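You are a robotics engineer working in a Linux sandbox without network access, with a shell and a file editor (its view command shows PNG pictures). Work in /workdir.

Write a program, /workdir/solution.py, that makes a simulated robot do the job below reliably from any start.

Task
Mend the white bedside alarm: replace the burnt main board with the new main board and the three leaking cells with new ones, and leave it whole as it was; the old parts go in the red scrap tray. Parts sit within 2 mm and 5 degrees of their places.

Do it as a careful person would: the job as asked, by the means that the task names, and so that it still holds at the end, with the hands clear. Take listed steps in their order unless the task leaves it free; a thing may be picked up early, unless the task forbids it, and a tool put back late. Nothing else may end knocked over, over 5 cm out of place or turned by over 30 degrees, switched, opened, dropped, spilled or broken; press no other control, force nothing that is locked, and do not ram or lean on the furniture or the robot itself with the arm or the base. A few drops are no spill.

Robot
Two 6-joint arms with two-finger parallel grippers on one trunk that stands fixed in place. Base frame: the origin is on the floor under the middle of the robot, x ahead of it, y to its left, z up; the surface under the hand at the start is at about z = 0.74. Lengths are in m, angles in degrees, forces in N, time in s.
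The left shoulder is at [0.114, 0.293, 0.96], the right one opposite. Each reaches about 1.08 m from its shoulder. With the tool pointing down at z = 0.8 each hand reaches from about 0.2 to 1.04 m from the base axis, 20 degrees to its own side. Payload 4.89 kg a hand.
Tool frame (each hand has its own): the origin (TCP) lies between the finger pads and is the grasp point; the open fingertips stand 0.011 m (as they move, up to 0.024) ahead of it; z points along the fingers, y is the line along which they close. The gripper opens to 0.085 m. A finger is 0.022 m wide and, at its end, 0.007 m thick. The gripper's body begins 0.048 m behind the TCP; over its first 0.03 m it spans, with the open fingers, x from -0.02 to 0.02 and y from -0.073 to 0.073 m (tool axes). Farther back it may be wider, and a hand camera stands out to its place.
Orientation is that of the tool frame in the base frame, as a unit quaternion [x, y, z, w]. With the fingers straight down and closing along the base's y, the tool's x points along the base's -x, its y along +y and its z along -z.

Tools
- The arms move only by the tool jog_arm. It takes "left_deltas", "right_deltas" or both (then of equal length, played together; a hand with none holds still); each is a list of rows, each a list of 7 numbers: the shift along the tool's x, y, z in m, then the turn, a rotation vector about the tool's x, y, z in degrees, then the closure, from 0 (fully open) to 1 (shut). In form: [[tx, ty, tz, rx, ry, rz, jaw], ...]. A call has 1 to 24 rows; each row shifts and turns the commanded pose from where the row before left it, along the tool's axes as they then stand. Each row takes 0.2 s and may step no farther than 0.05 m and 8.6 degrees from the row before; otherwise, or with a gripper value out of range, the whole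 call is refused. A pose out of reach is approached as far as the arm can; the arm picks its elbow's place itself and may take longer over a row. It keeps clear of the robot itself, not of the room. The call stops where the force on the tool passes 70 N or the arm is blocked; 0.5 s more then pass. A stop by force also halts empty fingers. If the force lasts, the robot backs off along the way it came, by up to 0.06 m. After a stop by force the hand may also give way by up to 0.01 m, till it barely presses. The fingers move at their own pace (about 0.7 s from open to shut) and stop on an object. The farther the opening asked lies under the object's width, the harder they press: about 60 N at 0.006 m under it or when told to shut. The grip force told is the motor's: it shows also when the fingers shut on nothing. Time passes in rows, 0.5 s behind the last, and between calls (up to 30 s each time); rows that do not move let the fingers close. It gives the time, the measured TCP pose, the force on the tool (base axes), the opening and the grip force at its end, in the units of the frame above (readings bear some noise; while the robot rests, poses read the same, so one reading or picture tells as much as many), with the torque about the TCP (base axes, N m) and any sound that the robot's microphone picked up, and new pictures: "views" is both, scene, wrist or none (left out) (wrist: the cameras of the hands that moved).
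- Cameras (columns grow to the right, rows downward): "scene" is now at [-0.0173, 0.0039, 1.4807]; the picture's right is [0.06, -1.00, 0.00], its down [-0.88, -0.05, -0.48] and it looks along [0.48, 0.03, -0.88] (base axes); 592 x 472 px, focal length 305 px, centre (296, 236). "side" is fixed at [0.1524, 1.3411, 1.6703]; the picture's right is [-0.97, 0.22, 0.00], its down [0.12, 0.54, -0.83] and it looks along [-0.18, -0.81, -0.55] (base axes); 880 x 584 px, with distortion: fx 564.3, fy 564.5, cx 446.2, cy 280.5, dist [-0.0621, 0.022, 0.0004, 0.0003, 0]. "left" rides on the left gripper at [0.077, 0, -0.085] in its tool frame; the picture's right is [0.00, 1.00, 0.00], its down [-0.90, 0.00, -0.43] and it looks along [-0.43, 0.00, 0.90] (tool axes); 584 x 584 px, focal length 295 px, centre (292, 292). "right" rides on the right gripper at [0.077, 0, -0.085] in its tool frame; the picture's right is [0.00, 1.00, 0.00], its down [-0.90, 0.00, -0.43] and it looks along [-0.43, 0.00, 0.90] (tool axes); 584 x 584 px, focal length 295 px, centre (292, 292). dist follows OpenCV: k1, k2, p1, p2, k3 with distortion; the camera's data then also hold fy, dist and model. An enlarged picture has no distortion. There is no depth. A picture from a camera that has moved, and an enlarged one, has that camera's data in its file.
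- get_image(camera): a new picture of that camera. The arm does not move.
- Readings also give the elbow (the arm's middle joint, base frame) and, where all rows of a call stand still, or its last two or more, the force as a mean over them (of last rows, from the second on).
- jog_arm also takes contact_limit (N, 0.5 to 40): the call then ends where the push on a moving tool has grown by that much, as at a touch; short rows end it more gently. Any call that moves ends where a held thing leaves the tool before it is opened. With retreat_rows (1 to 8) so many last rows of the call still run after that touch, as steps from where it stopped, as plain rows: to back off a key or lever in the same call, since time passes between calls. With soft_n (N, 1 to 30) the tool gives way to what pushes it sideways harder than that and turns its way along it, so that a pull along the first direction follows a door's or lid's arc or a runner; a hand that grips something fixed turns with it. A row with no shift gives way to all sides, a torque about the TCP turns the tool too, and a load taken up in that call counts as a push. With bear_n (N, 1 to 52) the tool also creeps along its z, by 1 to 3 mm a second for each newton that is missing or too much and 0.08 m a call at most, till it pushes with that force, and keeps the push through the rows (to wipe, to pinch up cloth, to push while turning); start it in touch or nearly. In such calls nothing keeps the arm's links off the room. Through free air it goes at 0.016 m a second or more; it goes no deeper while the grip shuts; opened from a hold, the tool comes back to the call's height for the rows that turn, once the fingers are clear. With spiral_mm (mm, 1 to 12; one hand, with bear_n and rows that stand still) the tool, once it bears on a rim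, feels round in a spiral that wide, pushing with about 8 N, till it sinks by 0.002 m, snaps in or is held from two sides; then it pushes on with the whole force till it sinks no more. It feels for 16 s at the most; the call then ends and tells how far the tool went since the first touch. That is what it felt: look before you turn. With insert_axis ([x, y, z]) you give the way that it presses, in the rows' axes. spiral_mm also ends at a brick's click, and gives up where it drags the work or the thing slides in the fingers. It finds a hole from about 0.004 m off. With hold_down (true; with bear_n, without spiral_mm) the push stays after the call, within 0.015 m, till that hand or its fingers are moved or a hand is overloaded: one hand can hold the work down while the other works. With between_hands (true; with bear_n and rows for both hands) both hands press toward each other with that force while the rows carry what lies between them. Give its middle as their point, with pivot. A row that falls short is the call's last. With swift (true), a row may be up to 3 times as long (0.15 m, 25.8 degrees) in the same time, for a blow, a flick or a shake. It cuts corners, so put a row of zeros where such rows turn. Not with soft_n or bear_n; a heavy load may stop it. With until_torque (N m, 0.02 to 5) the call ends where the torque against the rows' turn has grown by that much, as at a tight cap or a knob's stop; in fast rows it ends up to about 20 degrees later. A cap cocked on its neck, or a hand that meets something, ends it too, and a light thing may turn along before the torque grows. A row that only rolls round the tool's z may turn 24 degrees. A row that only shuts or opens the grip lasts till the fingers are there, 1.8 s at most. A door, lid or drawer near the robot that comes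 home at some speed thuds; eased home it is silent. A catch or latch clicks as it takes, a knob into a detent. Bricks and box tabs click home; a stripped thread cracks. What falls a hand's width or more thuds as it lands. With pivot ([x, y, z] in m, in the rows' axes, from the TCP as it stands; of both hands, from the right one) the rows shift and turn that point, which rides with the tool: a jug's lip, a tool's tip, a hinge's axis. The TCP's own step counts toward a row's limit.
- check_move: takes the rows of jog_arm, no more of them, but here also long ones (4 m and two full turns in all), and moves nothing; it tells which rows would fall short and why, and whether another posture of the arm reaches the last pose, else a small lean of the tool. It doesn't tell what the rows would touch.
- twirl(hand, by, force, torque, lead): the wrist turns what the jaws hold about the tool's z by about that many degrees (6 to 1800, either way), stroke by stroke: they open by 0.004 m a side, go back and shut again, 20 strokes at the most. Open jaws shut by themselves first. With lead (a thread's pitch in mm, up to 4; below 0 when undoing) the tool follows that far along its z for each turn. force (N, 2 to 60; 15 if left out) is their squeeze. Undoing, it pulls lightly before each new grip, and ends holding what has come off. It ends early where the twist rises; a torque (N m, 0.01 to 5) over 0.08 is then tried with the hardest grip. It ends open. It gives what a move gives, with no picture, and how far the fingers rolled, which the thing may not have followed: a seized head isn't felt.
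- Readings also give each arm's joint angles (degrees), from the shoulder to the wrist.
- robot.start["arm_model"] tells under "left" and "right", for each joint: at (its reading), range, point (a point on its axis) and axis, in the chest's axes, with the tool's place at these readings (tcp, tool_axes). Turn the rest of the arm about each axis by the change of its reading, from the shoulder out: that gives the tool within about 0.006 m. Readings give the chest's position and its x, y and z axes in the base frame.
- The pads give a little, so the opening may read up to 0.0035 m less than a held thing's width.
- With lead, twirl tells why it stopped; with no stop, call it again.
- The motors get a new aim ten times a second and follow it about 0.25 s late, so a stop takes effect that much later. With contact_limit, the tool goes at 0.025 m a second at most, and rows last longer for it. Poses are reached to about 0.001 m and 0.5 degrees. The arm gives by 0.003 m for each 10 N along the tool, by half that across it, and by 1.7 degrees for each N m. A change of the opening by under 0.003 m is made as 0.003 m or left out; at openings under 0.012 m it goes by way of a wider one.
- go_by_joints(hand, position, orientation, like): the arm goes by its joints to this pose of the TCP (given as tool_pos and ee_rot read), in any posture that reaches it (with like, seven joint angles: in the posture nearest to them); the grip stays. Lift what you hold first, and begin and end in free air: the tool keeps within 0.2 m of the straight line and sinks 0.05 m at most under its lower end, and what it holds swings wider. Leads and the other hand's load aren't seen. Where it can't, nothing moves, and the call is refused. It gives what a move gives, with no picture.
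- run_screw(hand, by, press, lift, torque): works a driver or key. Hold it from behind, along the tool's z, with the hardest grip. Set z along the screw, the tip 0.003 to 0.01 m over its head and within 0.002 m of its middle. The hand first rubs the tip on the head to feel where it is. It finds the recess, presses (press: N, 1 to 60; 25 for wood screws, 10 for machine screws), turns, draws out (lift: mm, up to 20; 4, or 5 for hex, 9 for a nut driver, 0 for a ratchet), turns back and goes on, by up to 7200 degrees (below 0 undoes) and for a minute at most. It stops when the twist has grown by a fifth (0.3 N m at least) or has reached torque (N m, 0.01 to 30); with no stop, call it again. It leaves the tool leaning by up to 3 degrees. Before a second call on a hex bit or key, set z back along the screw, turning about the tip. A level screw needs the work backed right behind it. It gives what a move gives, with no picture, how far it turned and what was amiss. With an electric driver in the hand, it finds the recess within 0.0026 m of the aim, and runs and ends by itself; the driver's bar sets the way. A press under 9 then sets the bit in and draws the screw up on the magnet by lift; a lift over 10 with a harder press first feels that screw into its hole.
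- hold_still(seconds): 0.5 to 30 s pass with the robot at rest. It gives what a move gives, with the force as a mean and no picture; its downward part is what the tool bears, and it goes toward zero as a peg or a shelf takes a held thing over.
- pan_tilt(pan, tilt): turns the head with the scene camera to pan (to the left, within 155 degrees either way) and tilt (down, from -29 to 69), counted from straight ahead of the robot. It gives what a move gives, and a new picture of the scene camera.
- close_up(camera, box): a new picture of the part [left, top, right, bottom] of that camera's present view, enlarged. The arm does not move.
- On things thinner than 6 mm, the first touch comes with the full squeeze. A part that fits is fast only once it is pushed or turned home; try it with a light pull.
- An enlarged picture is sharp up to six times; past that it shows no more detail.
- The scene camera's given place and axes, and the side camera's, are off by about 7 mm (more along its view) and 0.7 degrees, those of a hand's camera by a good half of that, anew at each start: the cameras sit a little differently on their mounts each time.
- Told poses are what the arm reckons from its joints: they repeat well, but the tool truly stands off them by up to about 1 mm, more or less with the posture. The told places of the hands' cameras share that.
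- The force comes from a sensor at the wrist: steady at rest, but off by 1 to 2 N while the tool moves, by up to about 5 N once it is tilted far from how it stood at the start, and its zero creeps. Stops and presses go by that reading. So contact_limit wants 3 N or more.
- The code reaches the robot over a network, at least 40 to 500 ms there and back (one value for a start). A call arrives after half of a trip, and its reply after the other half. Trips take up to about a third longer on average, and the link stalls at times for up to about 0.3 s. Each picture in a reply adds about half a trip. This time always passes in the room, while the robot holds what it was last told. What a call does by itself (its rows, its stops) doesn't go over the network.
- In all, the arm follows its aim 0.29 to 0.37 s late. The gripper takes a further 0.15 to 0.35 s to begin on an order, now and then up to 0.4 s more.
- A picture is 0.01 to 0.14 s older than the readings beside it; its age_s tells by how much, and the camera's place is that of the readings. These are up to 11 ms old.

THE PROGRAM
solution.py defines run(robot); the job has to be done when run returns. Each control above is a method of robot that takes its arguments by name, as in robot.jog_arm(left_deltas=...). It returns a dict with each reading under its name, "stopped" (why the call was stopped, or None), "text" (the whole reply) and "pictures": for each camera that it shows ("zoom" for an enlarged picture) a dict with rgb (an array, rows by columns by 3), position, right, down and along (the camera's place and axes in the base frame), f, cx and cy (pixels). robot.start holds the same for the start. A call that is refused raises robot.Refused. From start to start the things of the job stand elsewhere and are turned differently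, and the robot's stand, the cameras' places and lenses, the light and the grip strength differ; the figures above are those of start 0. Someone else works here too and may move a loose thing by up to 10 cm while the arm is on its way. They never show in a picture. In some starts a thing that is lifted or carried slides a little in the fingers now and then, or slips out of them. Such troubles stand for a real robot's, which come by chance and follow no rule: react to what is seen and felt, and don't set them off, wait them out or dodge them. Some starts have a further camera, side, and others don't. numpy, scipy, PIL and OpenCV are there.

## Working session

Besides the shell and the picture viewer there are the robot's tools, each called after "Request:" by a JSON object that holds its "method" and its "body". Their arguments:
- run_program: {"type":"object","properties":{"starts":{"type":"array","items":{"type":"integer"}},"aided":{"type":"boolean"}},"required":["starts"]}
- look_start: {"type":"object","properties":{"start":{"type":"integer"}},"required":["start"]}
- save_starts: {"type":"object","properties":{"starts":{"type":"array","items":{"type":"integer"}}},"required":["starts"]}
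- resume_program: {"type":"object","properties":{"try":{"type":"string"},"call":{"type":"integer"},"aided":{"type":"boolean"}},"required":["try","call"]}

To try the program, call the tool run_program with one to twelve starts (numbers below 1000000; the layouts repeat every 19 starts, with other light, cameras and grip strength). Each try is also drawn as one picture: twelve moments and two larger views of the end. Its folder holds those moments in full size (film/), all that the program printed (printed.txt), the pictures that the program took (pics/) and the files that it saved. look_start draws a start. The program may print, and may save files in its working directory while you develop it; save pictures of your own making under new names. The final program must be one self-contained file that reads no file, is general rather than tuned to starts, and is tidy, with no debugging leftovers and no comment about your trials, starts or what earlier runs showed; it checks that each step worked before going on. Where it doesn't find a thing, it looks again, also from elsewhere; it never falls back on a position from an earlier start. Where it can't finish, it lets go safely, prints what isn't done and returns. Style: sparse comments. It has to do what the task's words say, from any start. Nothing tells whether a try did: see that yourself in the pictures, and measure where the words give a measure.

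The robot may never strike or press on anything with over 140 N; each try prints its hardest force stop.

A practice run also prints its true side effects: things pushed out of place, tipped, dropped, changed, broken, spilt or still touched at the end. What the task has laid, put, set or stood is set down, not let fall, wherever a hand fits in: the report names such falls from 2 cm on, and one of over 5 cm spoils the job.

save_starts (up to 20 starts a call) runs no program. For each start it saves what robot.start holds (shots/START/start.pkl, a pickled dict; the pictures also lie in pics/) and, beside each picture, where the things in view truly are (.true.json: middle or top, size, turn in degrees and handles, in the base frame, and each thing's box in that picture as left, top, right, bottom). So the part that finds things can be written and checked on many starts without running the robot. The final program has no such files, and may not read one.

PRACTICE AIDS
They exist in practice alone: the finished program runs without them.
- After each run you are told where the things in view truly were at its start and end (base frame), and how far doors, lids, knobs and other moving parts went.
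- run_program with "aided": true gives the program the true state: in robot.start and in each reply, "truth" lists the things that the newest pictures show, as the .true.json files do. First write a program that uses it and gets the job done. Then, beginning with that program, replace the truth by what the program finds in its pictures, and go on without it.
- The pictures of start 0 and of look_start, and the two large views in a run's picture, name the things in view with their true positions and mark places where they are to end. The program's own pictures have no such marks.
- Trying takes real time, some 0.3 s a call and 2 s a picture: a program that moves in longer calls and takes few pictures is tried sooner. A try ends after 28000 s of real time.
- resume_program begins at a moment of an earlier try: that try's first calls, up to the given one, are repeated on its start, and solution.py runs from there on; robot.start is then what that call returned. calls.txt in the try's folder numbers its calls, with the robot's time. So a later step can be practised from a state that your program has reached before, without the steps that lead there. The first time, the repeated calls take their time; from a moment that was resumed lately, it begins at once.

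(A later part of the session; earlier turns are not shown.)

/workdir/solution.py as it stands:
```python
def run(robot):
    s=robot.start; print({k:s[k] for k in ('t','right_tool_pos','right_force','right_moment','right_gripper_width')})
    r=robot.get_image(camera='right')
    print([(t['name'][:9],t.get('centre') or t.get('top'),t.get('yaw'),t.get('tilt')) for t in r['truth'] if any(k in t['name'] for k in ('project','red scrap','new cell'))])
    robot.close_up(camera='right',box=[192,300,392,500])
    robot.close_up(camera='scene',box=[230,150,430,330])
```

```bash
cd /workdir && sed -n 1,420p src/c_job.py
```

```text
# The job

class Grip:
    """A way to take a part: the tool's pose in the part's frame and the widths."""

    def __init__(self, pose, width, opening):
        self.pose, self.width, self.opening = pose, width, opening


class Part:
    """A thing on the table.

    seat: its pose in the clock; rest: height of its origin over what it lies on; carry: that
    height when it is carried; room: the half length and width that it and the fingers need.
    """

    def __init__(self, name, shape, grips=(), seat=None, rest=0.0, carry=0.036, room=(0.04, 0.04)):
        self.name, self.shape, self.grips, self.seat = name, shape, grips, seat
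        self.rest, self.carry, self.room = rest, carry, room
        self.pose = self.width = None
        self.loose = self.fitted = False

    def outline(self, margin=0.0):
        box = self.shape.box + np.array([[-1], [1]]) * [margin, margin, 0]
        return apply(self.pose, lattice(*box.T))


def grips_across(z, width, opening, places):
    return [Grip(grip_at(x, 0, z, width), width, opening) for x in places]


def leaning_grips(z, width, yaw):
    poses = [grip_at(0.006 * s, 0, z, width, lean=20 * s, along=0.011 * s) for s in (1, -1)]
    return [Grip(frame(yaw=yaw) @ pose, width, width + 0.007) for pose in poses]


CELL_GRIPS = (grips_across(-0.0043, 0.0105, 0.017, [0])
              + [Grip(grip_at(0, y, -0.004, 0.0445, yaw=90), 0.0445, 0.053) for y in (0.0075, -0.0075)]
              + grips_across(-0.0043, 0.0105, 0.015, [0.016, -0.016, 0.026, -0.026])
              + leaning_grips(-0.0043, 0.0105, 0) + leaning_grips(-0.0043, 0.0445, 90))
BOARD_GRIPS = grips_across(-0.0035, 0.034, 0.043, [0, 0.01, -0.01])
# A board that lies flat is too thin to be taken by its edges.
BUZZER_GRIPS = [Grip(BUZZER @ grip_at(x, 0, -0.0055, 0.012), 0.012, 0.019) for x in (-0.003, -0.007)]
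LID_GRIPS = grips_across(0.004, 0.055, 0.07, [0, 0.02, -0.02])
SHELL_GRIPS = grips_across(0.0062, 0.07, WIDE, [0, 0.03, -0.03])
CLOCK_GRIPS = grips_across(0.004, 0.07, WIDE, [0.044, -0.044])

# While the left hand holds the grille end, the right one leans away from it.
CELL_PULL = Grip(frame(roll=-10) @ CELL_GRIPS[0].pose, 0.0105, 0.016)
BOARD_PULL = Grip(grip_at(0.003, 0, -0.002, 0.034, lean=12), 0.034, 0.042)
SHELL_PULL = Grip(grip_at(-0.052, 0, 0.005, 0.07, lean=24, along=0.011), 0.07, WIDE)
HOLD = grip_at(-0.053, 0, 0.013, 0.07, lean=-60)
# Case and shell are flush: only a corner of the fingertips can take the case alone, and the
# other corner then juts out under it. So the clock is lifted for that, and set down upright.
PINCH, UPRIGHT_PINCH = (grip_at(-0.0675, 0, 0.006, 0.07, lean=lean, along=0.011) for lean in (-55, -10))
PINCH_LIFT = 0.019
LEFT_HAND_ROOM = np.array([[[-0.135, -0.085], [-0.03, 0.085]], [[-0.205, -0.045], [-0.135, 0.045]]])
HOLD_FORCE, PULL_LIMIT, PUSH_LIMIT = 30, 50, 56

LYING = spread(0.01, 0.01, 0.01, 15, 15, 10)
LYING_CELL = spread(0.01, 0.01, 0.01, 0, 15, 10)
SLIDE = 0.0022
TRAY_FLOOR, BOARD_STAND = 0.004, 0.008
BOARD_SPOTS, CELL_SPOTS = (0.046, 0.01, -0.02, -0.046), (-0.056, -0.03, -0.004, 0.022, 0.05)
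WORK_AREA = 0.5, 0, 0.75
MOUNT_ERROR = spread(0.005, 0.005, 0.005, 0.6, 0.6, 0.6)
MATCH, CELL_MATCH, GOOD_FIT, SURE_FIT = 0.25, 0.33, 0.6, 0.7


class Repair:
    def __init__(self, robot):
        self.link = Link(robot)
        self.left = Hand(self.link, 'left', frame(0.42, 0.58, 1.05, 180) @ POINTING_DOWN)
        self.right = Hand(self.link, 'right', frame(0.42, -0.33, 1.05, 180) @ POINTING_DOWN)
        self.floor = 0.74 + MAT_THICKNESS
        self.clock = Part('clock', CLOSED_CLOCK, CLOCK_GRIPS, carry=0.005, room=(0.085, 0.055))
        self.tray = Part('scrap tray', TRAY)
        self.lid = Part('lid', LID, LID_GRIPS, LID_SEAT, carry=0.044, room=(0.05, 0.055))
        self.shell = Part('back shell', SHELL, SHELL_GRIPS, SHELL_SEAT, room=(0.09, 0.06))
        self.old_board = Part('burnt board', OLD_BOARD, BOARD_GRIPS, BOARD_SEAT, rest=0.002)
        self.new_board = Part('new board', NEW_BOARD, BOARD_GRIPS, BOARD_SEAT, rest=0.002)
        self.old_cells, self.new_cells = (
            [Part(f'{age} cell {n}', shape, CELL_GRIPS, seat, Cylinder.RADIUS, 0.0495)
             for n, seat in enumerate(CELL_SEATS, 1)]
            for age, shape in (('old', OLD_CELL), ('new', NEW_CELL)))
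        self.parts = [self.clock, self.tray, self.lid, self.shell, self.old_board,
                      self.new_board, *self.old_cells, *self.new_cells]
        for part in (self.lid, self.shell, self.old_board, *self.old_cells):
            part.fitted = True
        self.mat = self.scene = self.obstacles = None
        self.scene_mount = self.clock_moved = np.eye(4)
        self.lookalikes = []
        self.left_at_clock, self.left_zero, self.hold_needed = False, 0.0, True
        self.scrapped = {}

    # Moving about

    def travel(self, hand, goal):
        """Lifts the hand clear, then takes it straight to a pose."""
        if hand.part:
            short = self.carrying(hand, hand.pose @ hand.held)[2, 3] - hand.pose[2, 3]
        else:
            short = self.floor + 0.075 - hand.pose[2, 3]
        if short > 0.002:
            hand.move(raised(hand.pose, short), 0.015)
        hand.move(hand.arm.within_roll(goal))

    def over(self, goal):
        """The pose from which an empty hand looks at a grip and goes down to it."""
        return at_height(goal, max(goal[2, 3] + 0.055, self.floor + 0.078))

    def carrying(self, hand, pose):
        """The hand's pose that has its part over this pose, at carrying height."""
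        return at_height(pose, self.floor + hand.part.carry + hand.jut(pose)) @ inv(hand.held)

    def left_away(self):
        left = self.left
        if self.left_at_clock and left.push > self.left_zero:
            left.load(self.left_zero + 2)
        self.left_at_clock = False
        left.set_opening(WIDE)
        self.travel(left, left.rest)

    def right_aside(self):
        hand = self.right
        goal = frame(self.mat[0, 3], min(self.clock.pose[1, 3], self.mat[1, 3]) - 0.3,
                     self.floor + 0.13, heading(self.clock.pose))
        if hand.pose[1, 3] > goal[1, 3] + 0.02:
            self.travel(hand, self.carrying(hand, goal) if hand.part else goal @ POINTING_DOWN)

    def make_way_for(self, hand):
        if hand is self.right:
            self.left_away()
        elif self.right.part:
            self.right_aside()
        else:
            self.travel(self.right, self.right.rest)

    def can_grip(self, hand, pose, margin=0):
        return hand.arm.reaches(pose, margin) and hand.arm.reaches(self.over(pose), margin)

    # Finding things

    def others(self, part):
        return [other for other in self.parts if other.loose and other is not part]

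    def scene_views(self, centre, size):
        """Enlarged pictures of the head camera that cover a stretch of the table."""
        views, count = [], int(np.ceil(size[1] / 0.36))
        behind = [(self.mat, np.array([[-1, 0.22, -0.02], [1, 0.5, 0.5]]))]
        for n in range(count):
            ys = centre[1] + size[1] * (np.array([n, n + 1]) / count - 0.5)
            corners = lattice(centre[0] + np.array([-0.5, 0.5]) * size[0], ys, self.floor)
            picture = self.link.close_up('scene', self.scene.window(corners))
            views.append(View(picture, behind).remounted(self.scene_mount))
        return views

    def match(self, part, views, guess, radius, heights):
        """Takes the best match in these pictures as the part's pose, if it is good enough."""
        taken = [(other.pose, 1.1 * other.shape.box) for other in self.others(part)
                 if other.grips is part.grips or {other, part} == {self.clock, self.shell}]
        taken += [(self.clock.pose @ other.seat, 1.1 * other.shape.box) for other in self.parts
                  if other.fitted and other.shape is part.shape]
        taken += [(self.tray.pose @ pose, 1.2 * other.shape.box) for other, pose in self.scrapped.items()
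                  if other.shape is part.shape]
        views = [view.without(taken + self.lookalikes) for view in views]
        turn = 90 if part in (self.clock, self.tray, self.lid) and part.loose else 180
        pose, score = max((search(part.shape, views, at_height(guess, self.floor + z), radius, turn)
                           for z in heights), key=lambda found: found[1])
        found = score > (CELL_MATCH if part.grips is CELL_GRIPS else MATCH)
        if found:
            part.pose, part.loose = pose, True
        return found

    def survey(self):
        self.scene_mount = np.eye(4)
        for hand in (self.right, self.left):
            self.travel(hand, hand.rest)
        for pan, tilt in ((0, 58), (20, 50), (-20, 50)):
            self.scene = View(self.link.call('pan_tilt', pan=pan, tilt=tilt)['pictures']['scene'])
            self.mat, score = search(MAT, [self.scene], frame(0.5, 0.1, self.floor, -90), 0.3, 60)
            if score > 0.15:
                break
        else:
            raise Trouble('the work mat is not to be seen')
        views = self.scene_views(self.mat[:2, 3], (0.48, 1.04))
        for part, z in ((self.clock, 0), (self.tray, 0), (self.new_board, BOARD_STAND),
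                        *((cell, 0.003) for cell in self.new_cells)):
            if not self.match(part, views, self.mat, 0.5 if part in self.new_cells else 0.36, [z]):
                part.pose = self.mat
                self.find(self.right, part, 2)
        self.calibrate(self.right)
        seen = search(CLOSED_CLOCK, views, self.clock.pose, 0.05, 6)[0]
        error = frame(*(self.clock.pose - seen)[:2, 3])
        self.scene_mount = inv(self.scene.pose) @ error @ self.scene.pose
        self.scene = self.scene.remounted(self.scene_mount)
        self.mat = at_height(error @ self.mat, self.floor)
        for part in self.others(self.clock):
            part.pose = error @ part.pose
        self.map_obstacles([view.remounted(self.scene_mount) for view in views])
        self.make_way_for(self.left)
        self.calibrate(self.left)
        self.left_away()

    def map_obstacles(self, views):
        """Notes where something other than the clock, the tray and the cells stands on the mat."""
        xs, ys = (self.mat[i, 3] + np.arange(-0.4, 0.4, 0.002) for i in (0, 1))
        points = raster(xs, ys, self.floor)[:, :, 0]
        covered = Plan(views, xs, ys, self.floor).obstacles() & (depth(self.mat, MAT.box, points) > 0.02)
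        known = [(part.pose, part.shape.box + np.array([[-1], [1]]) * [0.02, 0.02, 0.003])
                 for part in (self.clock, self.tray, *self.new_cells)]
        covered &= np.any([view.without(known).shows(points) for view in views], 0)
        self.obstacles = points[::2, ::2][covered[::2, ::2]]

    def find(self, hand, part, effort):
        """Looks for a part that is not where it was; the more effort, the farther off it begins."""
        heights = [part.rest]
        if part not in (self.clock, self.tray):
            heights = part.rest + np.array([0, -MAT_THICKNESS, 0.01, 0.028])
        last = levelled(part.pose)

        def seen_from(place, radius):
            if not hand.part:
                above = frame(*place[:2, 3], self.floor + 0.2, heading(hand.pose)) @ POINTING_DOWN
                self.travel(hand, hand.arm.within_reach(above))
            guess = frame(*place[:2, 3], 0, heading(last))
            return self.match(part, [hand.photo()], guess, radius, heights)

        if effort == 0 and self.match(part, [hand.photo()], last, 0.13, heights):
            return
        self.make_way_for(hand)
        if effort <= 1 and seen_from(last, 0.2):
            return
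        if hand.part:
            self.right_aside()
        else:
            self.travel(hand, hand.rest)
        if effort <= 2:
            views = self.scene_views(self.mat[:2, 3], (0.48, 1.04))
            middle = frame(*self.mat[:3, 3], heading(last))
            if (self.match(part, views, last, 0.15, heights)
                    or self.match(part, views, middle, 0.5, heights[:1])):
                return
        if not any(seen_from(self.mat @ frame(x, -0.03), 0.22) for x in (0.35, 0.1, -0.15)):
            raise Trouble(f'the {part.name} is not to be found')

    def spot(self, hand, part):
        """Measures a part that is near its last pose; gives the picture if it is there."""
        view = hand.photo(part.outline(0.014))
        if self.left_at_clock and hand is self.right:
            view = view.without(self.left.blinds())
        near = (0.015, 10) if part in (self.clock, self.tray) else (0.018, 30)
        pose, score = search(part.shape, [view], levelled(part.pose), *near)
        found = score > MATCH
        if part is self.clock:
            rims = ((0, 0), (0.0016, 0), (-0.0016, 0), (0, 0.0016), (0, -0.0016))
            guesses = [guess @ frame(*rim) for guess in (pose, part.pose) for rim in rims]
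            pose, share = best_fit(part.shape, [view], guesses, reach=0.0012)
            found = score > MATCH / 2 and share > SURE_FIT
        if not found:
            return None
        part.pose = pose
        return view

    def locate(self, hand, part, standpoint):
        """Looks at a part from a standpoint that goes with its pose, until the two agree."""
        effort = 0
        for _ in range(8):
            before = part.pose
            self.travel(hand, hand.arm.within_reach(standpoint(before)))
            view = self.spot(hand, part)
            if view is None:
                self.find(hand, part, effort)
                effort += 1
            elif apart(levelled(before), part.pose)[0] < 0.012 and apart(before, part.pose)[1] < 40:
                return view
        raise Trouble(f'the {part.name} cannot be made out')

    def calibrate(self, hand):
        """Feels the clock's height and works out from four pictures how the camera sits."""
        clock = self.clock

        def standpoint(turn, x, y, height):
            upright = frame(*clock.pose[:2, 3], self.floor + height, 180)
            upright = upright @ frame(yaw=turn - hand.arm.roll(upright @ POINTING_DOWN))
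            return hand.arm.within_reach(upright @ frame(-x, -y) @ POINTING_DOWN)

        for effort in range(4):
            self.travel(hand, standpoint(0, 0.03, 0, 0.2))
            if not self.match(clock, [hand.photo(clock.outline(0.04))], clock.pose, 0.04, [0]):
                self.find(hand, clock, effort)
                continue
            hand.set_opening(0.016)
            top = clock.pose @ LID_SEAT @ grip_at(0, 0, 0.015, 0.016)
            top = at_height(frame(*top[:2, 3], 0, heading(hand.pose)) @ POINTING_DOWN, top[2, 3])
            self.travel(hand, raised(top, 0.025))
            error = hand.lower(raised(top, -0.012)) - 0.012
            self.travel(hand, raised(top, 0.04))
            hand.set_opening(WIDE)
            if abs(error) > 0.01:
                continue
            if hand is self.right:
                self.floor += error
                clock.pose = at_height(clock.pose, self.floor)
            else:
                hand.bias -= error
            views = []
            for stand in ((75, 0.03, 0, 0.14), (0, 0.05, -0.06, 0.22),
                          (0, 0.02, 0.05, 0.11), (-75, 0.03, 0, 0.14)):
                self.travel(hand, standpoint(*stand))
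                views.append(hand.photo(clock.outline(0.015)))
            outline = Shape((0.15, 0.07, 0.041), [rectangle(0.15, 0.07, 0.026),
                                                  rectangle(0.075, 0.055, 0.041, 0.014)], ())
            pose, _, rough = fit(outline, views, clock.pose, LEVEL, MOUNT_ERROR, reach=0.012)
            views = [view.remounted(rough) for view in views]
            pose, share, fine = fit(CLOSED_CLOCK, views, pose, LEVEL, MOUNT_ERROR, reach=0.001)
            if share > 0.8:
                clock.pose, hand.mount = pose, hand.mount @ rough @ fine
                return
        raise Trouble(f'the {hand.name} camera cannot be calibrated')

    # Room on the mat

    def clutter(self, part, pose, room):
        """How much is in the way of a part at this pose; 1 or more if it cannot lie there."""
        ground = apply(pose, patch(-room[0], room[0], -room[1], room[1], step=0.007))
        taken = np.zeros(len(ground), bool)
        for other in self.others(part):
            taken |= depth(other.pose, other.shape.box, ground) > -0.006
        covered = np.sum(depth(pose, np.array([[-1], [1]]) * room, self.obstacles) > 0)
        overhang = int(depth(self.mat, MAT.box, apply(pose, lattice(*part.shape.box.T))).min() < 0.004)
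        return overhang + taken.any() + taken.mean() + min(covered / 6, 1) + covered / 500

    def free_place(self, hand, part, shunned=(), reserved=()):
        """A bare place on the mat, in the right hand's reach and out of the left hand's way."""
        kept = [(self.clock.pose, box) for box in LEFT_HAND_ROOM if self.hold_needed] + list(reserved)
        footprint = patch(*part.shape.box[:, 0], *part.shape.box[:, 1], step=0.01)
        yaws = [heading(self.clock.pose), *(heading(self.mat) + np.array([0, 25, -25, -55, -90]))]
        costs = []
        for x, y, _ in patch(-0.28, 0.28, -0.125, 0.125, step=0.018):
            for yaw in yaws:
                pose = frame(*apply(self.mat, [x, y, part.rest]), yaw)
                if any(apart(pose, place)[0] < 0.04 for place in shunned):
                    continue
                in_way = max([-0.02] + [depth(*room, apply(pose, footprint)).max() for room in kept])
                stretch = max(0, norm(pose[:2, 3] - self.right.arm.points[0, :2]) - 0.8)
                cost = (20 * self.clutter(part, pose, part.room) + (50 * in_way + 1) ** 2 + 3 * stretch
                        + apart(pose, part.pose)[0] + 0.001 * abs(wrap(yaw - yaws[0])))
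                costs.append((cost, pose))
        later = part.grips[0].pose
        now = inv(hand.held) if hand.part is part else later
        for _, pose in sorted(costs, key=lambda entry: entry[0]):
            if self.can_grip(hand, pose @ now, 4) and self.can_grip(self.right, pose @ later, 4):
                return pose
        raise Trouble(f'there is no place for the {part.name}')

    def reachable(self, pose, margin):
        """Whether the hands reach the clock at this pose, with a margin at the elbows."""
        cells = [pose @ seat @ CELL_GRIPS[0].pose for seat in CELL_SEATS[::2]]
        if not all(self.can_grip(self.right, grip, margin) for grip in cells):
            return False
        wrist = apply(inv(self.mat) @ pose @ HOLD, [0, 0, -0.3])
        return not self.hold_needed or (wrist[1] < 0.3 - 0.005 * margin and all(
            self.left.arm.reaches(pose @ grip, margin) for grip in (HOLD, PINCH)))

    def hemmed_in(self, pose):
        """How far things stand into the left hand's room if the clock lies at this pose."""
        if not self.hold_needed:
            return 0.0
        ground = apply(pose, np.vstack([patch(*box.T.ravel(), step=0.01) for box in LEFT_HAND_ROOM]))
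        return max(depth(other.pose, other.shape.box, ground).max() for other in self.others(self.clock))

    def make_room(self, margin=-2):
        """Turns or shifts the clock a little if a hand cannot get at it."""
        clock, start = self.clock, self.clock.pose
        if self.reachable(start, margin) and self.hemmed_in(start) < 0.012:
            return
        moves = lattice(np.arange(-4, 5) * 0.025, np.arange(-4, 5) * 0.025, np.arange(-6, 7) * 8.0)
        for x, y, turn in sorted(moves, key=lambda move: np.hypot(*move[:2]) + abs(move[2]) / 700):
            halfway, goal = (start @ frame(t * x, t * y, 0, t * turn) for t in (0.5, 1))
            if (self.clutter(clock, halfway, (0.07, 0.03)) < 1
                    and self.clutter(clock, goal, clock.room) < 1
                    and self.hemmed_in(goal) < 0.003 and self.reachable(goal, 4)):
                return self.move_clock(goal)
        if not self.reachable(start, -2):
            raise Trouble('the hands have no room at the clock')

    def move_clock(self, pose):
        clock, start = self.clock, self.clock.pose
        in_reach = all(self.can_grip(self.right, at @ clock.grips[0].pose, 4) for at in (start, pose))
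        hand = self.right if in_reach and not self.right.part else self.left
        self.transfer(hand, clock, lambda shunned: pose)
        self.clock_moved = self.clock_moved @ inv(start) @ pose

    # Taking and putting

    def take(self, hand, part, pose, grip, slack):
        """Goes down to a grip and shuts the fingers; False if something is in the way."""
        goal = hand.arm.within_roll(pose)
        hand.set_opening(grip.opening)
        self.travel(hand, self.over(goal))
        gap = hand.lower(goal)
        if gap < slack:
            hand.settle(raised(goal, gap + 0.0007 if gap else 0))
            if hand.squeeze(grip.width):
                held = inv(hand.pose) @ part.pose
                held[1, 3] = inv(grip.pose)[1, 3]
                hand.part, hand.held, part.width, part.loose = part, held, grip.width, False
                return True
            hand.set_opening(grip.opening)
        self.travel(hand, self.over(goal))
        return False

    def fit_lying(self, shape, guess, views):
        """Fits a part that may lie high or aslant; if it is nearly flat, it is taken as flat."""
        sight = guess[:3, 3] - views[0].pose[:3, 3]
        free = LYING_CELL if isinstance(shape, Cylinder) else LYING
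        guesses = [frame(*sight * rise / sight[2]) @ guess @ frame(pitch=pitch)
```

```bash
cd /workdir && sed -n 420,903p src/c_job.py
```

```text
        guesses = [frame(*sight * rise / sight[2]) @ guess @ frame(pitch=pitch)
                   for rise in (0, -0.006, 0.006, -0.012, 0.012) for pitch in (0, -22, 22)]
        pose, share = best_fit(shape, views, guesses, free)
        flat, flat_share, _ = fit(shape, views, levelled(pose), LEVEL + spread(z=0.002), reach=0.001)
        if apart(pose, levelled(pose))[1] > (8 if flat_share > share - 0.05 else 3):
            return pose, share
        grounds = [-MAT_THICKNESS, 0] + [BOARD_STAND] * (shape is NEW_BOARD)
        for z in self.floor - shape.box[0, 2] + np.array(grounds):
            if abs(flat[2, 3] - z) < 0.003:
                flat = fit(shape, views, at_height(flat, z), LEVEL + spread(z=0.0002), reach=0.0015)[0]
        return flat, share

    def facing(self, hand, part):
        return hand.arm.within_reach(self.over(levelled(part.pose) @ part.grips[0].pose))

    def measure_loose(self, hand, part):
        """The full pose of a loose part, from a picture from its side and one from its grip."""
        def beside(pose, aside):
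            pose = levelled(pose)
            inward = 1 if apply(inv(pose), WORK_AREA)[1] > 0 else -1
            return self.over(pose @ frame(-0.04, aside * inward) @ part.grips[0].pose)

        self.lookalikes = []
        for attempt in range(6):
            side = self.locate(hand, part, partial(beside, aside=0.045 - 0.02 * (attempt % 2)))
            self.travel(hand, self.facing(hand, part))
            views = [side, hand.photo(part.outline(0.014))]
            if part is self.clock:
                pose, share, _ = fit(part.shape, views, part.pose, reach=0.0012)
            else:
                pose, share = self.fit_lying(part.shape, part.pose, views)
            if part.shape is NEW_BOARD:
                turned = self.fit_lying(part.shape, part.pose @ frame(yaw=180), views)
                if turned[1] > share:
                    pose, share = turned
            if part.shape is NEW_CELL and not shows_plus_signs(views, pose):
                turned = part.pose @ frame(Cylinder.MINUS + Cylinder.BAND, yaw=180)
                pose, share = self.fit_lying(part.shape, turned, views)
                if not shows_plus_signs(views, pose):
                    share = 0
            if share > GOOD_FIT:
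                part.pose = pose
                return
            if attempt % 2:
                self.lookalikes.append((part.pose, 1.1 * part.shape.box))
        raise Trouble(f'the {part.name} cannot be measured')

    def crowded(self, part, grip):
        """Whether the open fingers would come down on another part."""
        finger = patch(-0.012, 0.012, grip.opening / 2, grip.opening / 2 + 0.008, step=0.003)
        fingers = apply(part.pose @ grip.pose, np.vstack([finger, -finger]))
        return any(depth(other.pose, other.shape.box, fingers).max() > 0 for other in self.others(part)
                   if other is not self.tray)

    def in_tray(self, part):
        place = part.pose[:3, 3]
        return depth(self.tray.pose, TRAY.box, place) > 0.008 and place[2] < self.floor + 0.024

    def pick_up(self, hand, part):
        """Takes up a loose part; an old one that turns out to lie in the tray is left there."""
        tried = []
        for _ in range(len(part.grips) + 3):
            self.make_way_for(hand)
            hand.set_opening(part.grips[0].opening)
            before = part.pose
            self.measure_loose(hand, part)
            if part.shape in (OLD_CELL, OLD_BOARD) and self.in_tray(part):
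                return
            pose, slack, grips = part.pose, 0.0025, part.grips
            if grips is CELL_GRIPS:
                slope = abs(pose[2, 0])
                pose, slack = levelled(pose), slack + 0.008 * slope
                grips = [grip for grip in grips if slope < 0.12 or grip.width < 0.02]
            elif grips is BOARD_GRIPS and pose[2, 3] < self.floor + 0.005:
                grips = BUZZER_GRIPS
            in_reach = [grip for grip in grips if self.can_grip(hand, pose @ grip.pose, -1)]
            if hand is self.right and not in_reach:
                self.park(self.left, part)
                continue
            grips = in_reach or grips
            if apart(before, part.pose)[0] > 0.005 or all(grip in tried for grip in grips):
                tried = []
            grip = min((g for g in grips if g not in tried), key=lambda g: self.crowded(part, g))
            tried.append(grip)
            if abs(wrap(heading(hand.pose) - heading(pose))) > 90:
                self.travel(hand, self.facing(hand, part))
            if self.take(hand, part, pose @ grip.pose, grip, slack):
                self.travel(hand, self.carrying(hand, hand.pose @ hand.held))
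                return
        raise Trouble(f'the {part.name} cannot be gripped')

    def let_go(self, hand):
        part, hand.part = hand.part, None
        part.pose = hand.pose @ hand.held
        hand.set_opening(min(WIDE, part.width + 0.006))
        self.travel(hand, self.over(hand.pose))

    def set_down(self, hand, pose):
        """Lowers the held part to a pose and lets go; False if it meets something early."""
        landing = min((pose @ frame(pitch=pitch) for pitch in (0, 7, -7, 14, -14)), key=hand.jut)
        part, above = hand.part, self.carrying(hand, landing)
        self.travel(hand, above)
        if hand.lower(raised(landing @ inv(hand.held), hand.jut(landing) - 0.012)) > 0.019:
            self.travel(hand, above)
            return False
        self.let_go(hand)
        part.pose, part.loose = pose, True
        return True

    def transfer(self, hand, part, place):
        """Brings a part to a place, picking it up again if it slips on the way."""
        shunned = []
        for _ in range(6):
            try:
                if hand.part is not part:
                    self.pick_up(hand, part)
                if hand.part is not part:
                    return
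                pose = place(shunned)
                if self.set_down(hand, pose):
                    return
                shunned.append(pose)
            except Slipped as slip:
                self.dropped(slip.hand, slip.part)
        raise Trouble(f'the {part.name} cannot be set down')

    def dropped(self, hand, part):
        part.pose, part.loose = at_height(levelled(part.pose), self.floor + part.rest), True
        hand.set_opening(part.grips[0].opening)
        self.travel(hand, self.over(hand.pose))

    def park(self, hand, part, reserved=()):
        self.make_way_for(hand)
        self.transfer(hand, part, lambda shunned: self.free_place(hand, part, shunned, reserved))

    def scrap(self, part):
        self.transfer(self.right, part, lambda shunned: self.tray_place(part, shunned))
        self.scrapped[part], part.loose = inv(self.tray.pose) @ part.pose, False

    def across_tray(self, pose):
        """The pose turned across the tray, with the hand's camera away from the left hand."""
        yaw = heading(pose) + 90
        return frame(*pose[:3, 3], yaw + 180 * round((heading(self.clock.pose) - yaw) / 180))

    def tray_place(self, part, shunned):
        """A free place on the tray's floor."""
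        if apply(inv(self.clock.pose), self.tray.pose[:3, 3])[0] < 0.05:
            self.left_away()
        self.locate(self.right, self.tray,
                    lambda pose: self.carrying(self.right, self.across_tray(pose) @ frame(-0.03)))
        used = [*self.scrapped.values(), *(inv(self.tray.pose) @ pose for pose in shunned)]
        xs = BOARD_SPOTS if part is self.old_board else CELL_SPOTS
        spots = [frame(x, y, TRAY_FLOOR + part.rest) for y in (0, 0.025, -0.025) for x in xs]
        spot = max(spots, key=lambda spot: min([0.02] + [apart(spot, other)[0] for other in used]))
        return self.across_tray(self.tray.pose @ spot)

    def check_tray(self):
        """Looks that the old parts lie in the tray, and brings back those that do not."""
        for _ in range(3):
            view = self.locate(self.right, self.tray,
                               lambda pose: self.across_tray(pose) @ grip_at(-0.03, 0, 0.09, WIDE))
            self.scrapped, missing = {}, []
            for part in (self.old_board, *self.old_cells):
                seen = self.match(part, [view], self.tray.pose, 0.08, [TRAY_FLOOR + part.rest])
                if seen and self.in_tray(part):
                    self.scrapped[part] = inv(self.tray.pose) @ part.pose
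                else:
                    missing.append(part)
                part.loose = False
            if not missing:
                return
            for part in missing:
                self.find(self.right, part, 1)
                self.scrap(part)
        raise Trouble('not all old parts are seen in the tray')

    # Taking apart

    def left_to_clock(self):
        """Brings the open left hand over the grille end and measures the clock from there."""
        for _ in range(4):
            self.left_away()
            self.make_room()
            self.right_aside()
            before = self.clock.pose
            self.locate(self.left, self.clock, lambda pose: pose @ raised(HOLD, 0.06))
            if apart(before, self.clock.pose)[0] < 0.02:
                self.left_zero = self.left.push
                return
        raise Trouble('the clock does not stay in its place')

    def hold_clock(self):
        left = self.left
        for _ in range(4):
            if self.left_at_clock:
                return
            self.left_to_clock()
            goal = self.clock.pose @ HOLD
            self.travel(left, self.over(goal))
            if left.lower(raised(goal, 0.001)) < 0.002:
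                left.settle(goal)
                self.left_zero = left.push
                self.left_at_clock = left.squeeze(0.07)
        if not self.left_at_clock:
            raise Trouble('the left hand cannot hold the clock')

    def bear_down(self, force):
        """The left hand presses the clock onto the mat, so that a pull does not lift it."""
        if self.left.push < self.left_zero + force:
            self.left.load(self.left_zero + force)

    def pull(self):
        """Pulls the gripped part up, harder and harder; tells whether it came out."""
        hand = self.right
        self.bear_down(HOLD_FORCE)
        zero, start = hand.push, hand.pose
        self.link.heard = ''
        hand.play(raised(start, 0.009), 0.002)
        while 3 < zero - hand.push < PULL_LIMIT and apart(start, hand.pose)[0] < 0.022:
            self.bear_down(zero - hand.push + 8)
            hand.shift(0.003)
        if 'pop' in self.link.heard or (abs(hand.push - zero) < 3 and self.left.width > 0.066):
            return True
        hand.load(zero)
        hand.lower(start)
        return False

    def take_fitted(self, part, grip):
        """The right hand grips a part in its seat, unless the left one had to leave meanwhile."""
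        hand, clock, before = self.right, self.clock, self.clock.pose
        hand.set_opening(grip.opening)
        self.locate(hand, clock, lambda pose: self.over(pose @ part.seat @ grip.pose))
        part.pose = clock.pose @ part.seat
        return (self.left_at_clock and apart(before, clock.pose)[0] < 0.007
                and self.take(hand, part, part.pose @ grip.pose, grip, 0.002))

    def slipped_in_pull(self, part):
        self.dropped(self.right, part)
        part.fitted = part.fitted and 'pop' not in self.link.heard
        part.loose = not part.fitted

    def pull_out(self, part, grip):
        """Takes a part out of its seat while the left hand holds the clock."""
        hand = self.right
        for _ in range(5):
            if not part.fitted:
                return
            self.hold_clock()
            self.bear_down(HOLD_FORCE)
            if self.take_fitted(part, grip):
                try:
                    part.fitted = not self.pull()
                    if part.fitted:
                        self.let_go(hand)
                    else:
                        self.travel(hand, self.carrying(hand, hand.pose @ hand.held))
                except Slipped:
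                    self.slipped_in_pull(part)
            if part.fitted:
                self.right_aside()
                self.left_away()
        if part.fitted:
            raise Trouble(f'the {part.name} does not come out')

    def pull_apart(self, pinch, step):
        """Lifts the clock by its shell, pinches the case and pulls; tells whether they parted."""
        left, right = self.left, self.right
        start = right.pose
        right.move(raised(start, PINCH_LIFT), 0.007)
        pinch = raised(pinch, right.pose[2, 3] - start[2, 3])
        left.move(pinch, 0.008)
        left.settle(pinch)
        if left.squeeze(0.07):
            zero = right.push
            right.play(raised(right.pose, 0.029), step)
            if 'pop' in self.link.heard or (abs(right.push - zero) < 3 and left.width > 0.066):
                return True
            right.load(zero)
        left.set_opening(WIDE)
        left.move(pinch @ frame(z=-0.025))
        right.lower(raised(start, -0.003))
        self.let_go(right)
        return False

    def part_shell(self, step):
        """One attempt at taking the shell off the case."""
        left, shell = self.left, self.shell
        self.left_to_clock()
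        seen = self.clock.pose
        self.travel(left, raised(seen @ PINCH, PINCH_LIFT) @ frame(z=-0.025))
        self.left_at_clock, self.link.heard = True, ''
        try:
            if self.take_fitted(shell, SHELL_PULL):
                shell.fitted = not self.pull_apart(seen @ PINCH, step)
            self.right_aside()
        except Slipped:
            self.slipped_in_pull(shell)
            self.right_aside()
        if left.opening < WIDE and left.width > 0.066:
            left.move(raised(seen @ UPRIGHT_PINCH, 0.008))
            left.lower(seen @ UPRIGHT_PINCH)
        self.left_at_clock = False
        self.left_away()

    def take_off_lid(self):
        self.make_room(1)
        self.shell.pose = self.clock.pose
        for_shell = self.free_place(self.right, self.shell), np.array([[-1], [1]]) * self.shell.room
        self.pull_out(self.lid, LID_GRIPS[0])
        self.clock.shape = OPEN_BAY
        self.park(self.right, self.lid, [for_shell])

    def scrap_cell(self, cell):
        self.pull_out(cell, CELL_PULL)
        self.scrap(cell)

    def take_off_shell(self):
        for step in (0.01, 0.01, 0.03, 0.03, 0.03):
            if self.shell.fitted:
                self.part_shell(step)
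        if self.shell.fitted:
            raise Trouble('the back shell does not come off')
        self.clock.shape = CASE
        self.park(self.right, self.shell)

    def scrap_board(self):
        self.pull_out(self.old_board, BOARD_PULL)
        self.hold_needed = False
        self.scrap(self.old_board)

    # Putting together

    def held_squarely(self):
        """Whether the right hand has its part the way that it is put in."""
        hand, part = self.right, self.right.part
        distance, angle = apart(inv(hand.held), part.grips[0].pose)
        return distance < (0.003 if part.shape is NEW_CELL else 0.035) and angle < 3.5

    def has_slid(self):
        hand, part = self.right, self.right.part
        part.pose = hand.pose @ hand.held
        view = hand.photo(part.outline(0.008))
        view.blinds.pop()
        sunk, share = fit_in_fingers(part.shape, view, part.pose)
        return sunk > SLIDE or share < 0.4 or hand.width < part.width - 0.0015

    def press(self, zero, force, lowest):
        """Presses down until something snaps in; tells whether it did."""
        hand = self.right
        while 'snap' not in self.link.heard and hand.push - zero < force and hand.pose[2, 3] > lowest:
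            hand.shift(-0.003)
        hand.load(zero)
        return 'snap' in self.link.heard

    def press_home(self, goal, lead, rim, force):
        """Sets the held part on its seat and presses till it snaps in."""
        hand = self.right
        hand.move(raised(goal, lead), 0.008)
        hand.settle(raised(goal, lead))
        zero = hand.push
        self.link.heard = ''
        gap = hand.lower(at_height(hand.pose, goal[2, 3]))
        return gap <= rim and self.press(zero, force, goal[2, 3] - 0.003)

    def press_on_top(self, part):
        """Lets go of a part on its seat and presses it home with the shut fingers."""
        hand = self.right
        self.let_go(hand)
        part.pose = self.clock.pose @ part.seat
        top = part.pose @ grip_at(0, 0, 0.012, 0)
        hand.set_opening(0)
        self.travel(hand, self.over(top))
        zero = hand.push
        part.fitted = hand.lower(top) > 0 and self.press(zero, PUSH_LIMIT, top[2, 3])
        part.loose = not part.fitted
        self.travel(hand, self.over(top))

    def put_in(self, part, lead, rim, force, stand_off=np.eye(4)):
        """Fetches a part and fits it. It is clear of the seat at the height lead, and has
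        missed if it touches above the height rim. From stand_off the clock can be seen."""
        hand, clock, seat = self.right, self.clock, part.seat
        misses, slides, self.link.heard = 0, 0, ''
        for _ in range(10):
            if part.fitted:
                return
            try:
                if hand.part is not part:
                    self.pick_up(hand, part)
                self.make_way_for(hand)
                if not self.held_squarely():
                    self.park(hand, part)
                    continue
                self.locate(hand, clock, lambda pose: self.carrying(hand, pose @ stand_off @ seat))
                if not self.reachable(clock.pose, -2):
                    self.make_room()
                    continue
                self.travel(hand, self.carrying(hand, clock.pose @ seat))
                if slides < 2 and self.has_slid():
                    slides += 1
                    self.park(hand, part)
                    continue
                goal = clock.pose @ seat @ inv(hand.held)
                part.fitted = self.press_home(goal, lead, rim, min(PUSH_LIMIT, force + 6 * misses))
                misses += 1
                if part.fitted:
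                    self.let_go(hand)
                elif part in (self.shell, self.lid) and hand.pose[2, 3] < goal[2, 3] - 0.002:
                    self.press_on_top(part)
                elif misses % 2 == 0:
                    self.park(hand, part)
            except Slipped as slip:
                self.dropped(slip.hand, slip.part)
                if 'snap' in self.link.heard:
                    part.fitted, part.loose = True, False
        if not part.fitted:
            raise Trouble(f'the {part.name} does not go in')

    def fit_board(self):
        self.put_in(self.new_board, 0.009, 0.005, 25)

    def fit_shell(self):
        self.put_in(self.shell, 0.009, 0.0035, 50, frame(y=-0.087))
        self.clock.shape = OPEN_BAY

    def fit_cell(self, cell):
        self.put_in(cell, 0.012, 0.0065, 20)

    def fit_lid(self):
        self.put_in(self.lid, 0.015, 0.007, 45, frame(y=-0.06))
        self.clock.shape = CLOSED_CLOCK

    def finish(self):
        """Looks that the clock is whole, and puts it back if it had to be moved."""
        clock = self.clock
        self.locate(self.right, clock, lambda pose: pose @ grip_at(-0.02, 0, 0.1, WIDE))
        home = clock.pose @ inv(self.clock_moved)
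        moved = not np.allclose(self.clock_moved, np.eye(4))
        if moved and self.clutter(clock, home, clock.shape.box[1, :2]) < 1:
            self.move_clock(home)

    def steps(self):
        return ([('find the parts', self.survey), ('take off the lid', self.take_off_lid)]
                + [(f'scrap {cell.name}', partial(self.scrap_cell, cell)) for cell in self.old_cells]
                + [('take off the back shell', self.take_off_shell),
                   ('scrap the burnt board', self.scrap_board),
                   ('fit the new board', self.fit_board), ('fit the back shell', self.fit_shell)]
                + [(f'fit {cell.name}', partial(self.fit_cell, cell)) for cell in self.new_cells]
                + [('fit the lid', self.fit_lid), ('check the clock', self.finish),
                   ('check the tray', self.check_tray)])

    def withdraw(self):
        """Sets down what is held and takes both hands clear."""
        def park(hand):
            if hand.part and hand.part is not self.clock:
                self.park(hand, hand.part)

        def put_down(hand):
            if hand.part:
                hand.lower(at_height(hand.pose, self.floor))
                self.let_go(hand)

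        hands = self.left, self.right
        actions = [partial(action, hand) for hand in hands for action in (park, put_down)]
        for action in (*actions, self.left_away, partial(self.travel, self.right, self.right.rest)):
            try:
                action()
            except Trouble as trouble:
                print('While withdrawing:', trouble)


def run(robot):
    repair = Repair(robot)
    steps, setbacks = repair.steps(), 0
    while steps and setbacks < 3:
        name, step = steps[0]
        try:
            step()
            steps, setbacks = steps[1:], 0
        except (Trouble, ValueError) as trouble:
            print(f'Trouble in the step "{name}": {trouble}.')
            setbacks += 1
            repair.withdraw()
    repair.withdraw()
    print('Not done: ' + ', '.join(name for name, _ in steps) if steps else 'The clock is mended.')
```

```bash
cd /workdir && cat dev/hook.py dev/build.py; cat dev/sum.py; ls runs | tail -30
```

```text
# ---- DEV HOOK (not part of the final program)
import time as _time, pickle as _pickle
_L = {'link': None, 'truth': [], 'depth': 0, 'n': 0}
_LOG = open('log.txt', 'w')
def _p(T): return '(%.4f %.4f %.4f y%.1f p%.1f)' % (*T[:3, 3], heading(T), -np.degrees(np.arcsin(np.clip(T[2, 0], -1, 1))))
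def _log(*a):
    k = _L['link']; print('%4d %6.1f' % (_L['n'], k.last['t'] if k else 0), ' ' * _L['depth'], *a, file=_LOG, flush=True)
def _name(shape): return next((k for k, v in globals().items() if v is shape), 'shape')
_call = Link.call
def _c(self, tool, **a):
    _L['link'] = self; _L['n'] += 1; r = _call(self, tool, **a)
    if r.get('truth'): _L['truth'] = r['truth']
    h = [x for x in r['text'].splitlines() if 'heard' in x]
    if h or r.get('stopped'): _log('!', h or '', (r.get('stopped') or '').replace('the force on the tool changed by as much as was asked', 'TOUCH').split('; the commanded')[0][:150])
    return r
Link.call = _c
def _near(P):
    ts = [t for t in _L['truth'] if any(k in t['name'] for k in ('cell', 'clock', 'main', 'lid', 'red scrap'))]
    if not ts: return ''
    t = min(ts, key=lambda t: norm(np.array(t.get('centre') or t['top']) - P[:3, 3] - [0, 0, .005]))
    return '~ %s %s %s %s' % (t['name'], t.get('centre') or t['top'], t.get('yaw'), t.get('tilt'))
_search, _fit = search, fit
def search(shape, views, guess, radius, turn=180):
    r = _search(shape, views, guess, radius, turn); _log('search', _name(shape), 'r', radius, _p(r[0]), '%.2f' % r[1]); return r
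_fits = []
def fit(shape, views, pose, *a, **k):
    r = _fit(shape, views, pose, *a, **k); _fits.append((shape, r)); return r
def _flush():
    if _fits:
        s, r = max(_fits, key=lambda f: f[1][1]); _log('fit', _name(s), _p(r[0]), '%.2f/%.2f' % (r[1], _fits[-1][1][1]), _near(r[0])); _fits.clear()
def _wrap(cls, name, after=None, enter=True):
    f = getattr(cls, name)
    def g(self, *a, **k):
        _flush()
        if enter: _log('>', name, *[x.name if hasattr(x, 'name') else x for x in a if hasattr(x, 'name') or isinstance(x, (str, int))])
        _L['depth'] += 1
        try: r = f(self, *a, **k)
        except Trouble as e: _log('EXC', name, e); raise
        finally: _flush(); _L['depth'] -= 1
        if after: _log('=', name, after(self, r, *a))
        return r
    setattr(cls, name, g)
def _h(h): return '%s %s F%s w%.4f' % (h.name, _p(h.pose), h.reading('force'), h.width)
for _n in ('survey', 'find', 'pick_up', 'pull_out', 'put_in', 'dropped', 'finish', 'hold_clock', 'part_shell', 'press_on_top'): _wrap(Repair, _n)
_wrap(Repair, 'spot', lambda s, r, h, p: '%s %s %s' % (h.name, p.name, r is not None), False)
_wrap(Repair, 'measure_loose', lambda s, r, h, p: _p(p.pose), False)
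_wrap(Repair, 'calibrate', lambda s, r, h: 'floor %.4f bias %.4f mount %s %s clock %s' % (s.floor, h.bias, (h.mount[:3, 3] * 1e3).round(2), Rotation.from_matrix(h.mount[:3, :3]).as_rotvec(degrees=True).round(2), _p(s.clock.pose)))
_fif = fit_in_fingers
def fit_in_fingers(shape, view, pose):
    _flush(); r = _fif(shape, view, pose); _fits.clear(); _log('held sunk %.1f %.2f' % (r[0] * 1e3, r[1]), 'at', _p(pose), _near(pose)); return r
_wrap(Repair, 'has_slid', lambda s, r: 'SLID' if r else 'no', False)
_wrap(Repair, 'held_squarely', lambda s, r: '%s %s' % (r, _mm(inv(s.right.part.grips[0].pose) @ inv(s.right.held))), False)
def _mm(T): return '[%.1f %.1f %.1f y%.1f]' % (*T[:3, 3] * 1e3, heading(T))
_wrap(Repair, 'press_home', lambda s, r, g, *a: '%s off %s' % (r, ((s.right.pose - g)[:3, 3] * 1e3).round(1)), False)
_wrap(Repair, 'free_place', lambda s, r, *a: _p(r), False)
_wrap(Repair, 'transfer')
_wrap(Hand, 'settle', lambda s, r, g: 'off %s %.2f' % (((s.pose - g)[:3, 3] * 1e3).round(1), apart(s.pose, g)[1]), False)
_wrap(Hand, 'lower', lambda s, r, g, *a: 'gap %.1f side %s %s' % (r * 1e3, ((s.pose - g)[:2, 3] * 1e3).round(1), _h(s)), False)
_wrap(Hand, 'squeeze', lambda s, r, w: '%s %s' % (r, _h(s)), False)
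_wrap(Hand, 'shift', lambda s, r, u: '%.1f z%.4f F%s' % (u * 1e3, s.pose[2, 3], s.reading('force')), False)

class _Pk(_pickle.Pickler):
    def persistent_id(self, o):
        if o is _L['link'].robot: return 'robot'
        if isinstance(o, (type, Shape, Cylinder, Grip)) or (isinstance(o, list) and o and isinstance(o[0], Grip)):
            return next((k for k, v in globals().items() if v is o and not k.startswith('_')), None)
def _load(f, robot):
    u = _pickle.Unpickler(open(f, 'rb')); u.persistent_load = lambda k: robot if k == 'robot' else globals()[k]; return u.load()
_VIEWS = []
_photo = Hand.photo
def _ph(self, points=None):
    v = _photo(self, points)
    _VIEWS.append((_L['n'], self.name, v.pose, v.blinds[:], self.pose, self.held if self.part else None, _L['truth'])); return v
Hand.photo = _ph
RESUME = None
def run(robot):
    if RESUME:
        repair, k0, _L['n'] = _load(RESUME, robot); _L['link'] = repair.link; repair.link.last = robot.start
    else: repair, k0 = Repair(robot), 0
    steps = repair.steps()
    k, setbacks = k0, 0
    try:
        while k < len(steps) and setbacks < 3 and k <= globals().get('LAST', 99):
            if _L['link'] and not setbacks:
                with open('ck%02d.pkl' % k, 'wb') as f: _Pk(f).dump((repair, k, _L['n']))
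            try: _log('STEP', k, steps[k][0]); steps[k][1](); k += 1; setbacks = 0
            except Trouble as trouble:
                print(f'Could not {steps[k][0]}: {trouble}.'); setbacks += 1; repair.withdraw()
    finally: _pickle.dump(_VIEWS, open('views.pkl', 'wb'))
    repair.withdraw(); print('mended' if k == len(steps) else 'NOT DONE')
    print('calls', _L['n'], 't', repair.link.last['t'])
_wrap(Repair, 'pull', lambda s, r: '%s %s | %s' % (r, _h(s.left), _h(s.right)))
_wrap(Repair, 'pull_apart', lambda s, r, *a: '%s %s | %s' % (r, _h(s.left), _h(s.right)))
import sys
s=''.join(open('/workdir/src/'+f).read() for f in ('a_vision.py','b_robot.py','c_job.py'))
for f in sys.argv[1:]: s+= f+'\n' if '=' in f else open('/workdir/dev/'+f+'.py').read()
open('/workdir/solution.py','w').write(s); compile(s,'solution.py','exec'); print(len(s.splitlines()),'lines')
import sys,glob,re
for d in sorted(glob.glob('/workdir/runs/'+sys.argv[1]+'*'),key=lambda d:int(d.split('start')[-1])):
    L=[l.rstrip() for f in ('/log.txt','/printed.txt') if glob.glob(d+f) for l in open(d+f) if l.strip()]
    print('==',d.split('/')[-1],'|',' | '.join(l[:150] for l in L if not re.match(r' *\d+ +\d+\.\d',l)))
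    step=''
    for l in L:
        if 'STEP' in l: step=l.split()[3]
        if re.search(r'EXC|SLID|> find|> dropped|False|passed its limit|left the tool|blocked|transfer \w+ clock|transfer left|transfer right new',l): print('   s'+step,re.sub(' +',' ',l)[:int(sys.argv[2]) if len(sys.argv)>2 else 150])
044_start51
044_start52
044_start53
044_start54
044_start55
044_start56
045_start100
045_start101
045_start102
045_start103
045_start104
045_start105
045_start106
045_start107
045_start108
045_start109
046_start107
047_start107
048_start107
049_start110
049_start111
049_start112
049_start113
049_start114
049_start115
049_start116
049_start117
049_start118
049_start121
050_start117
```

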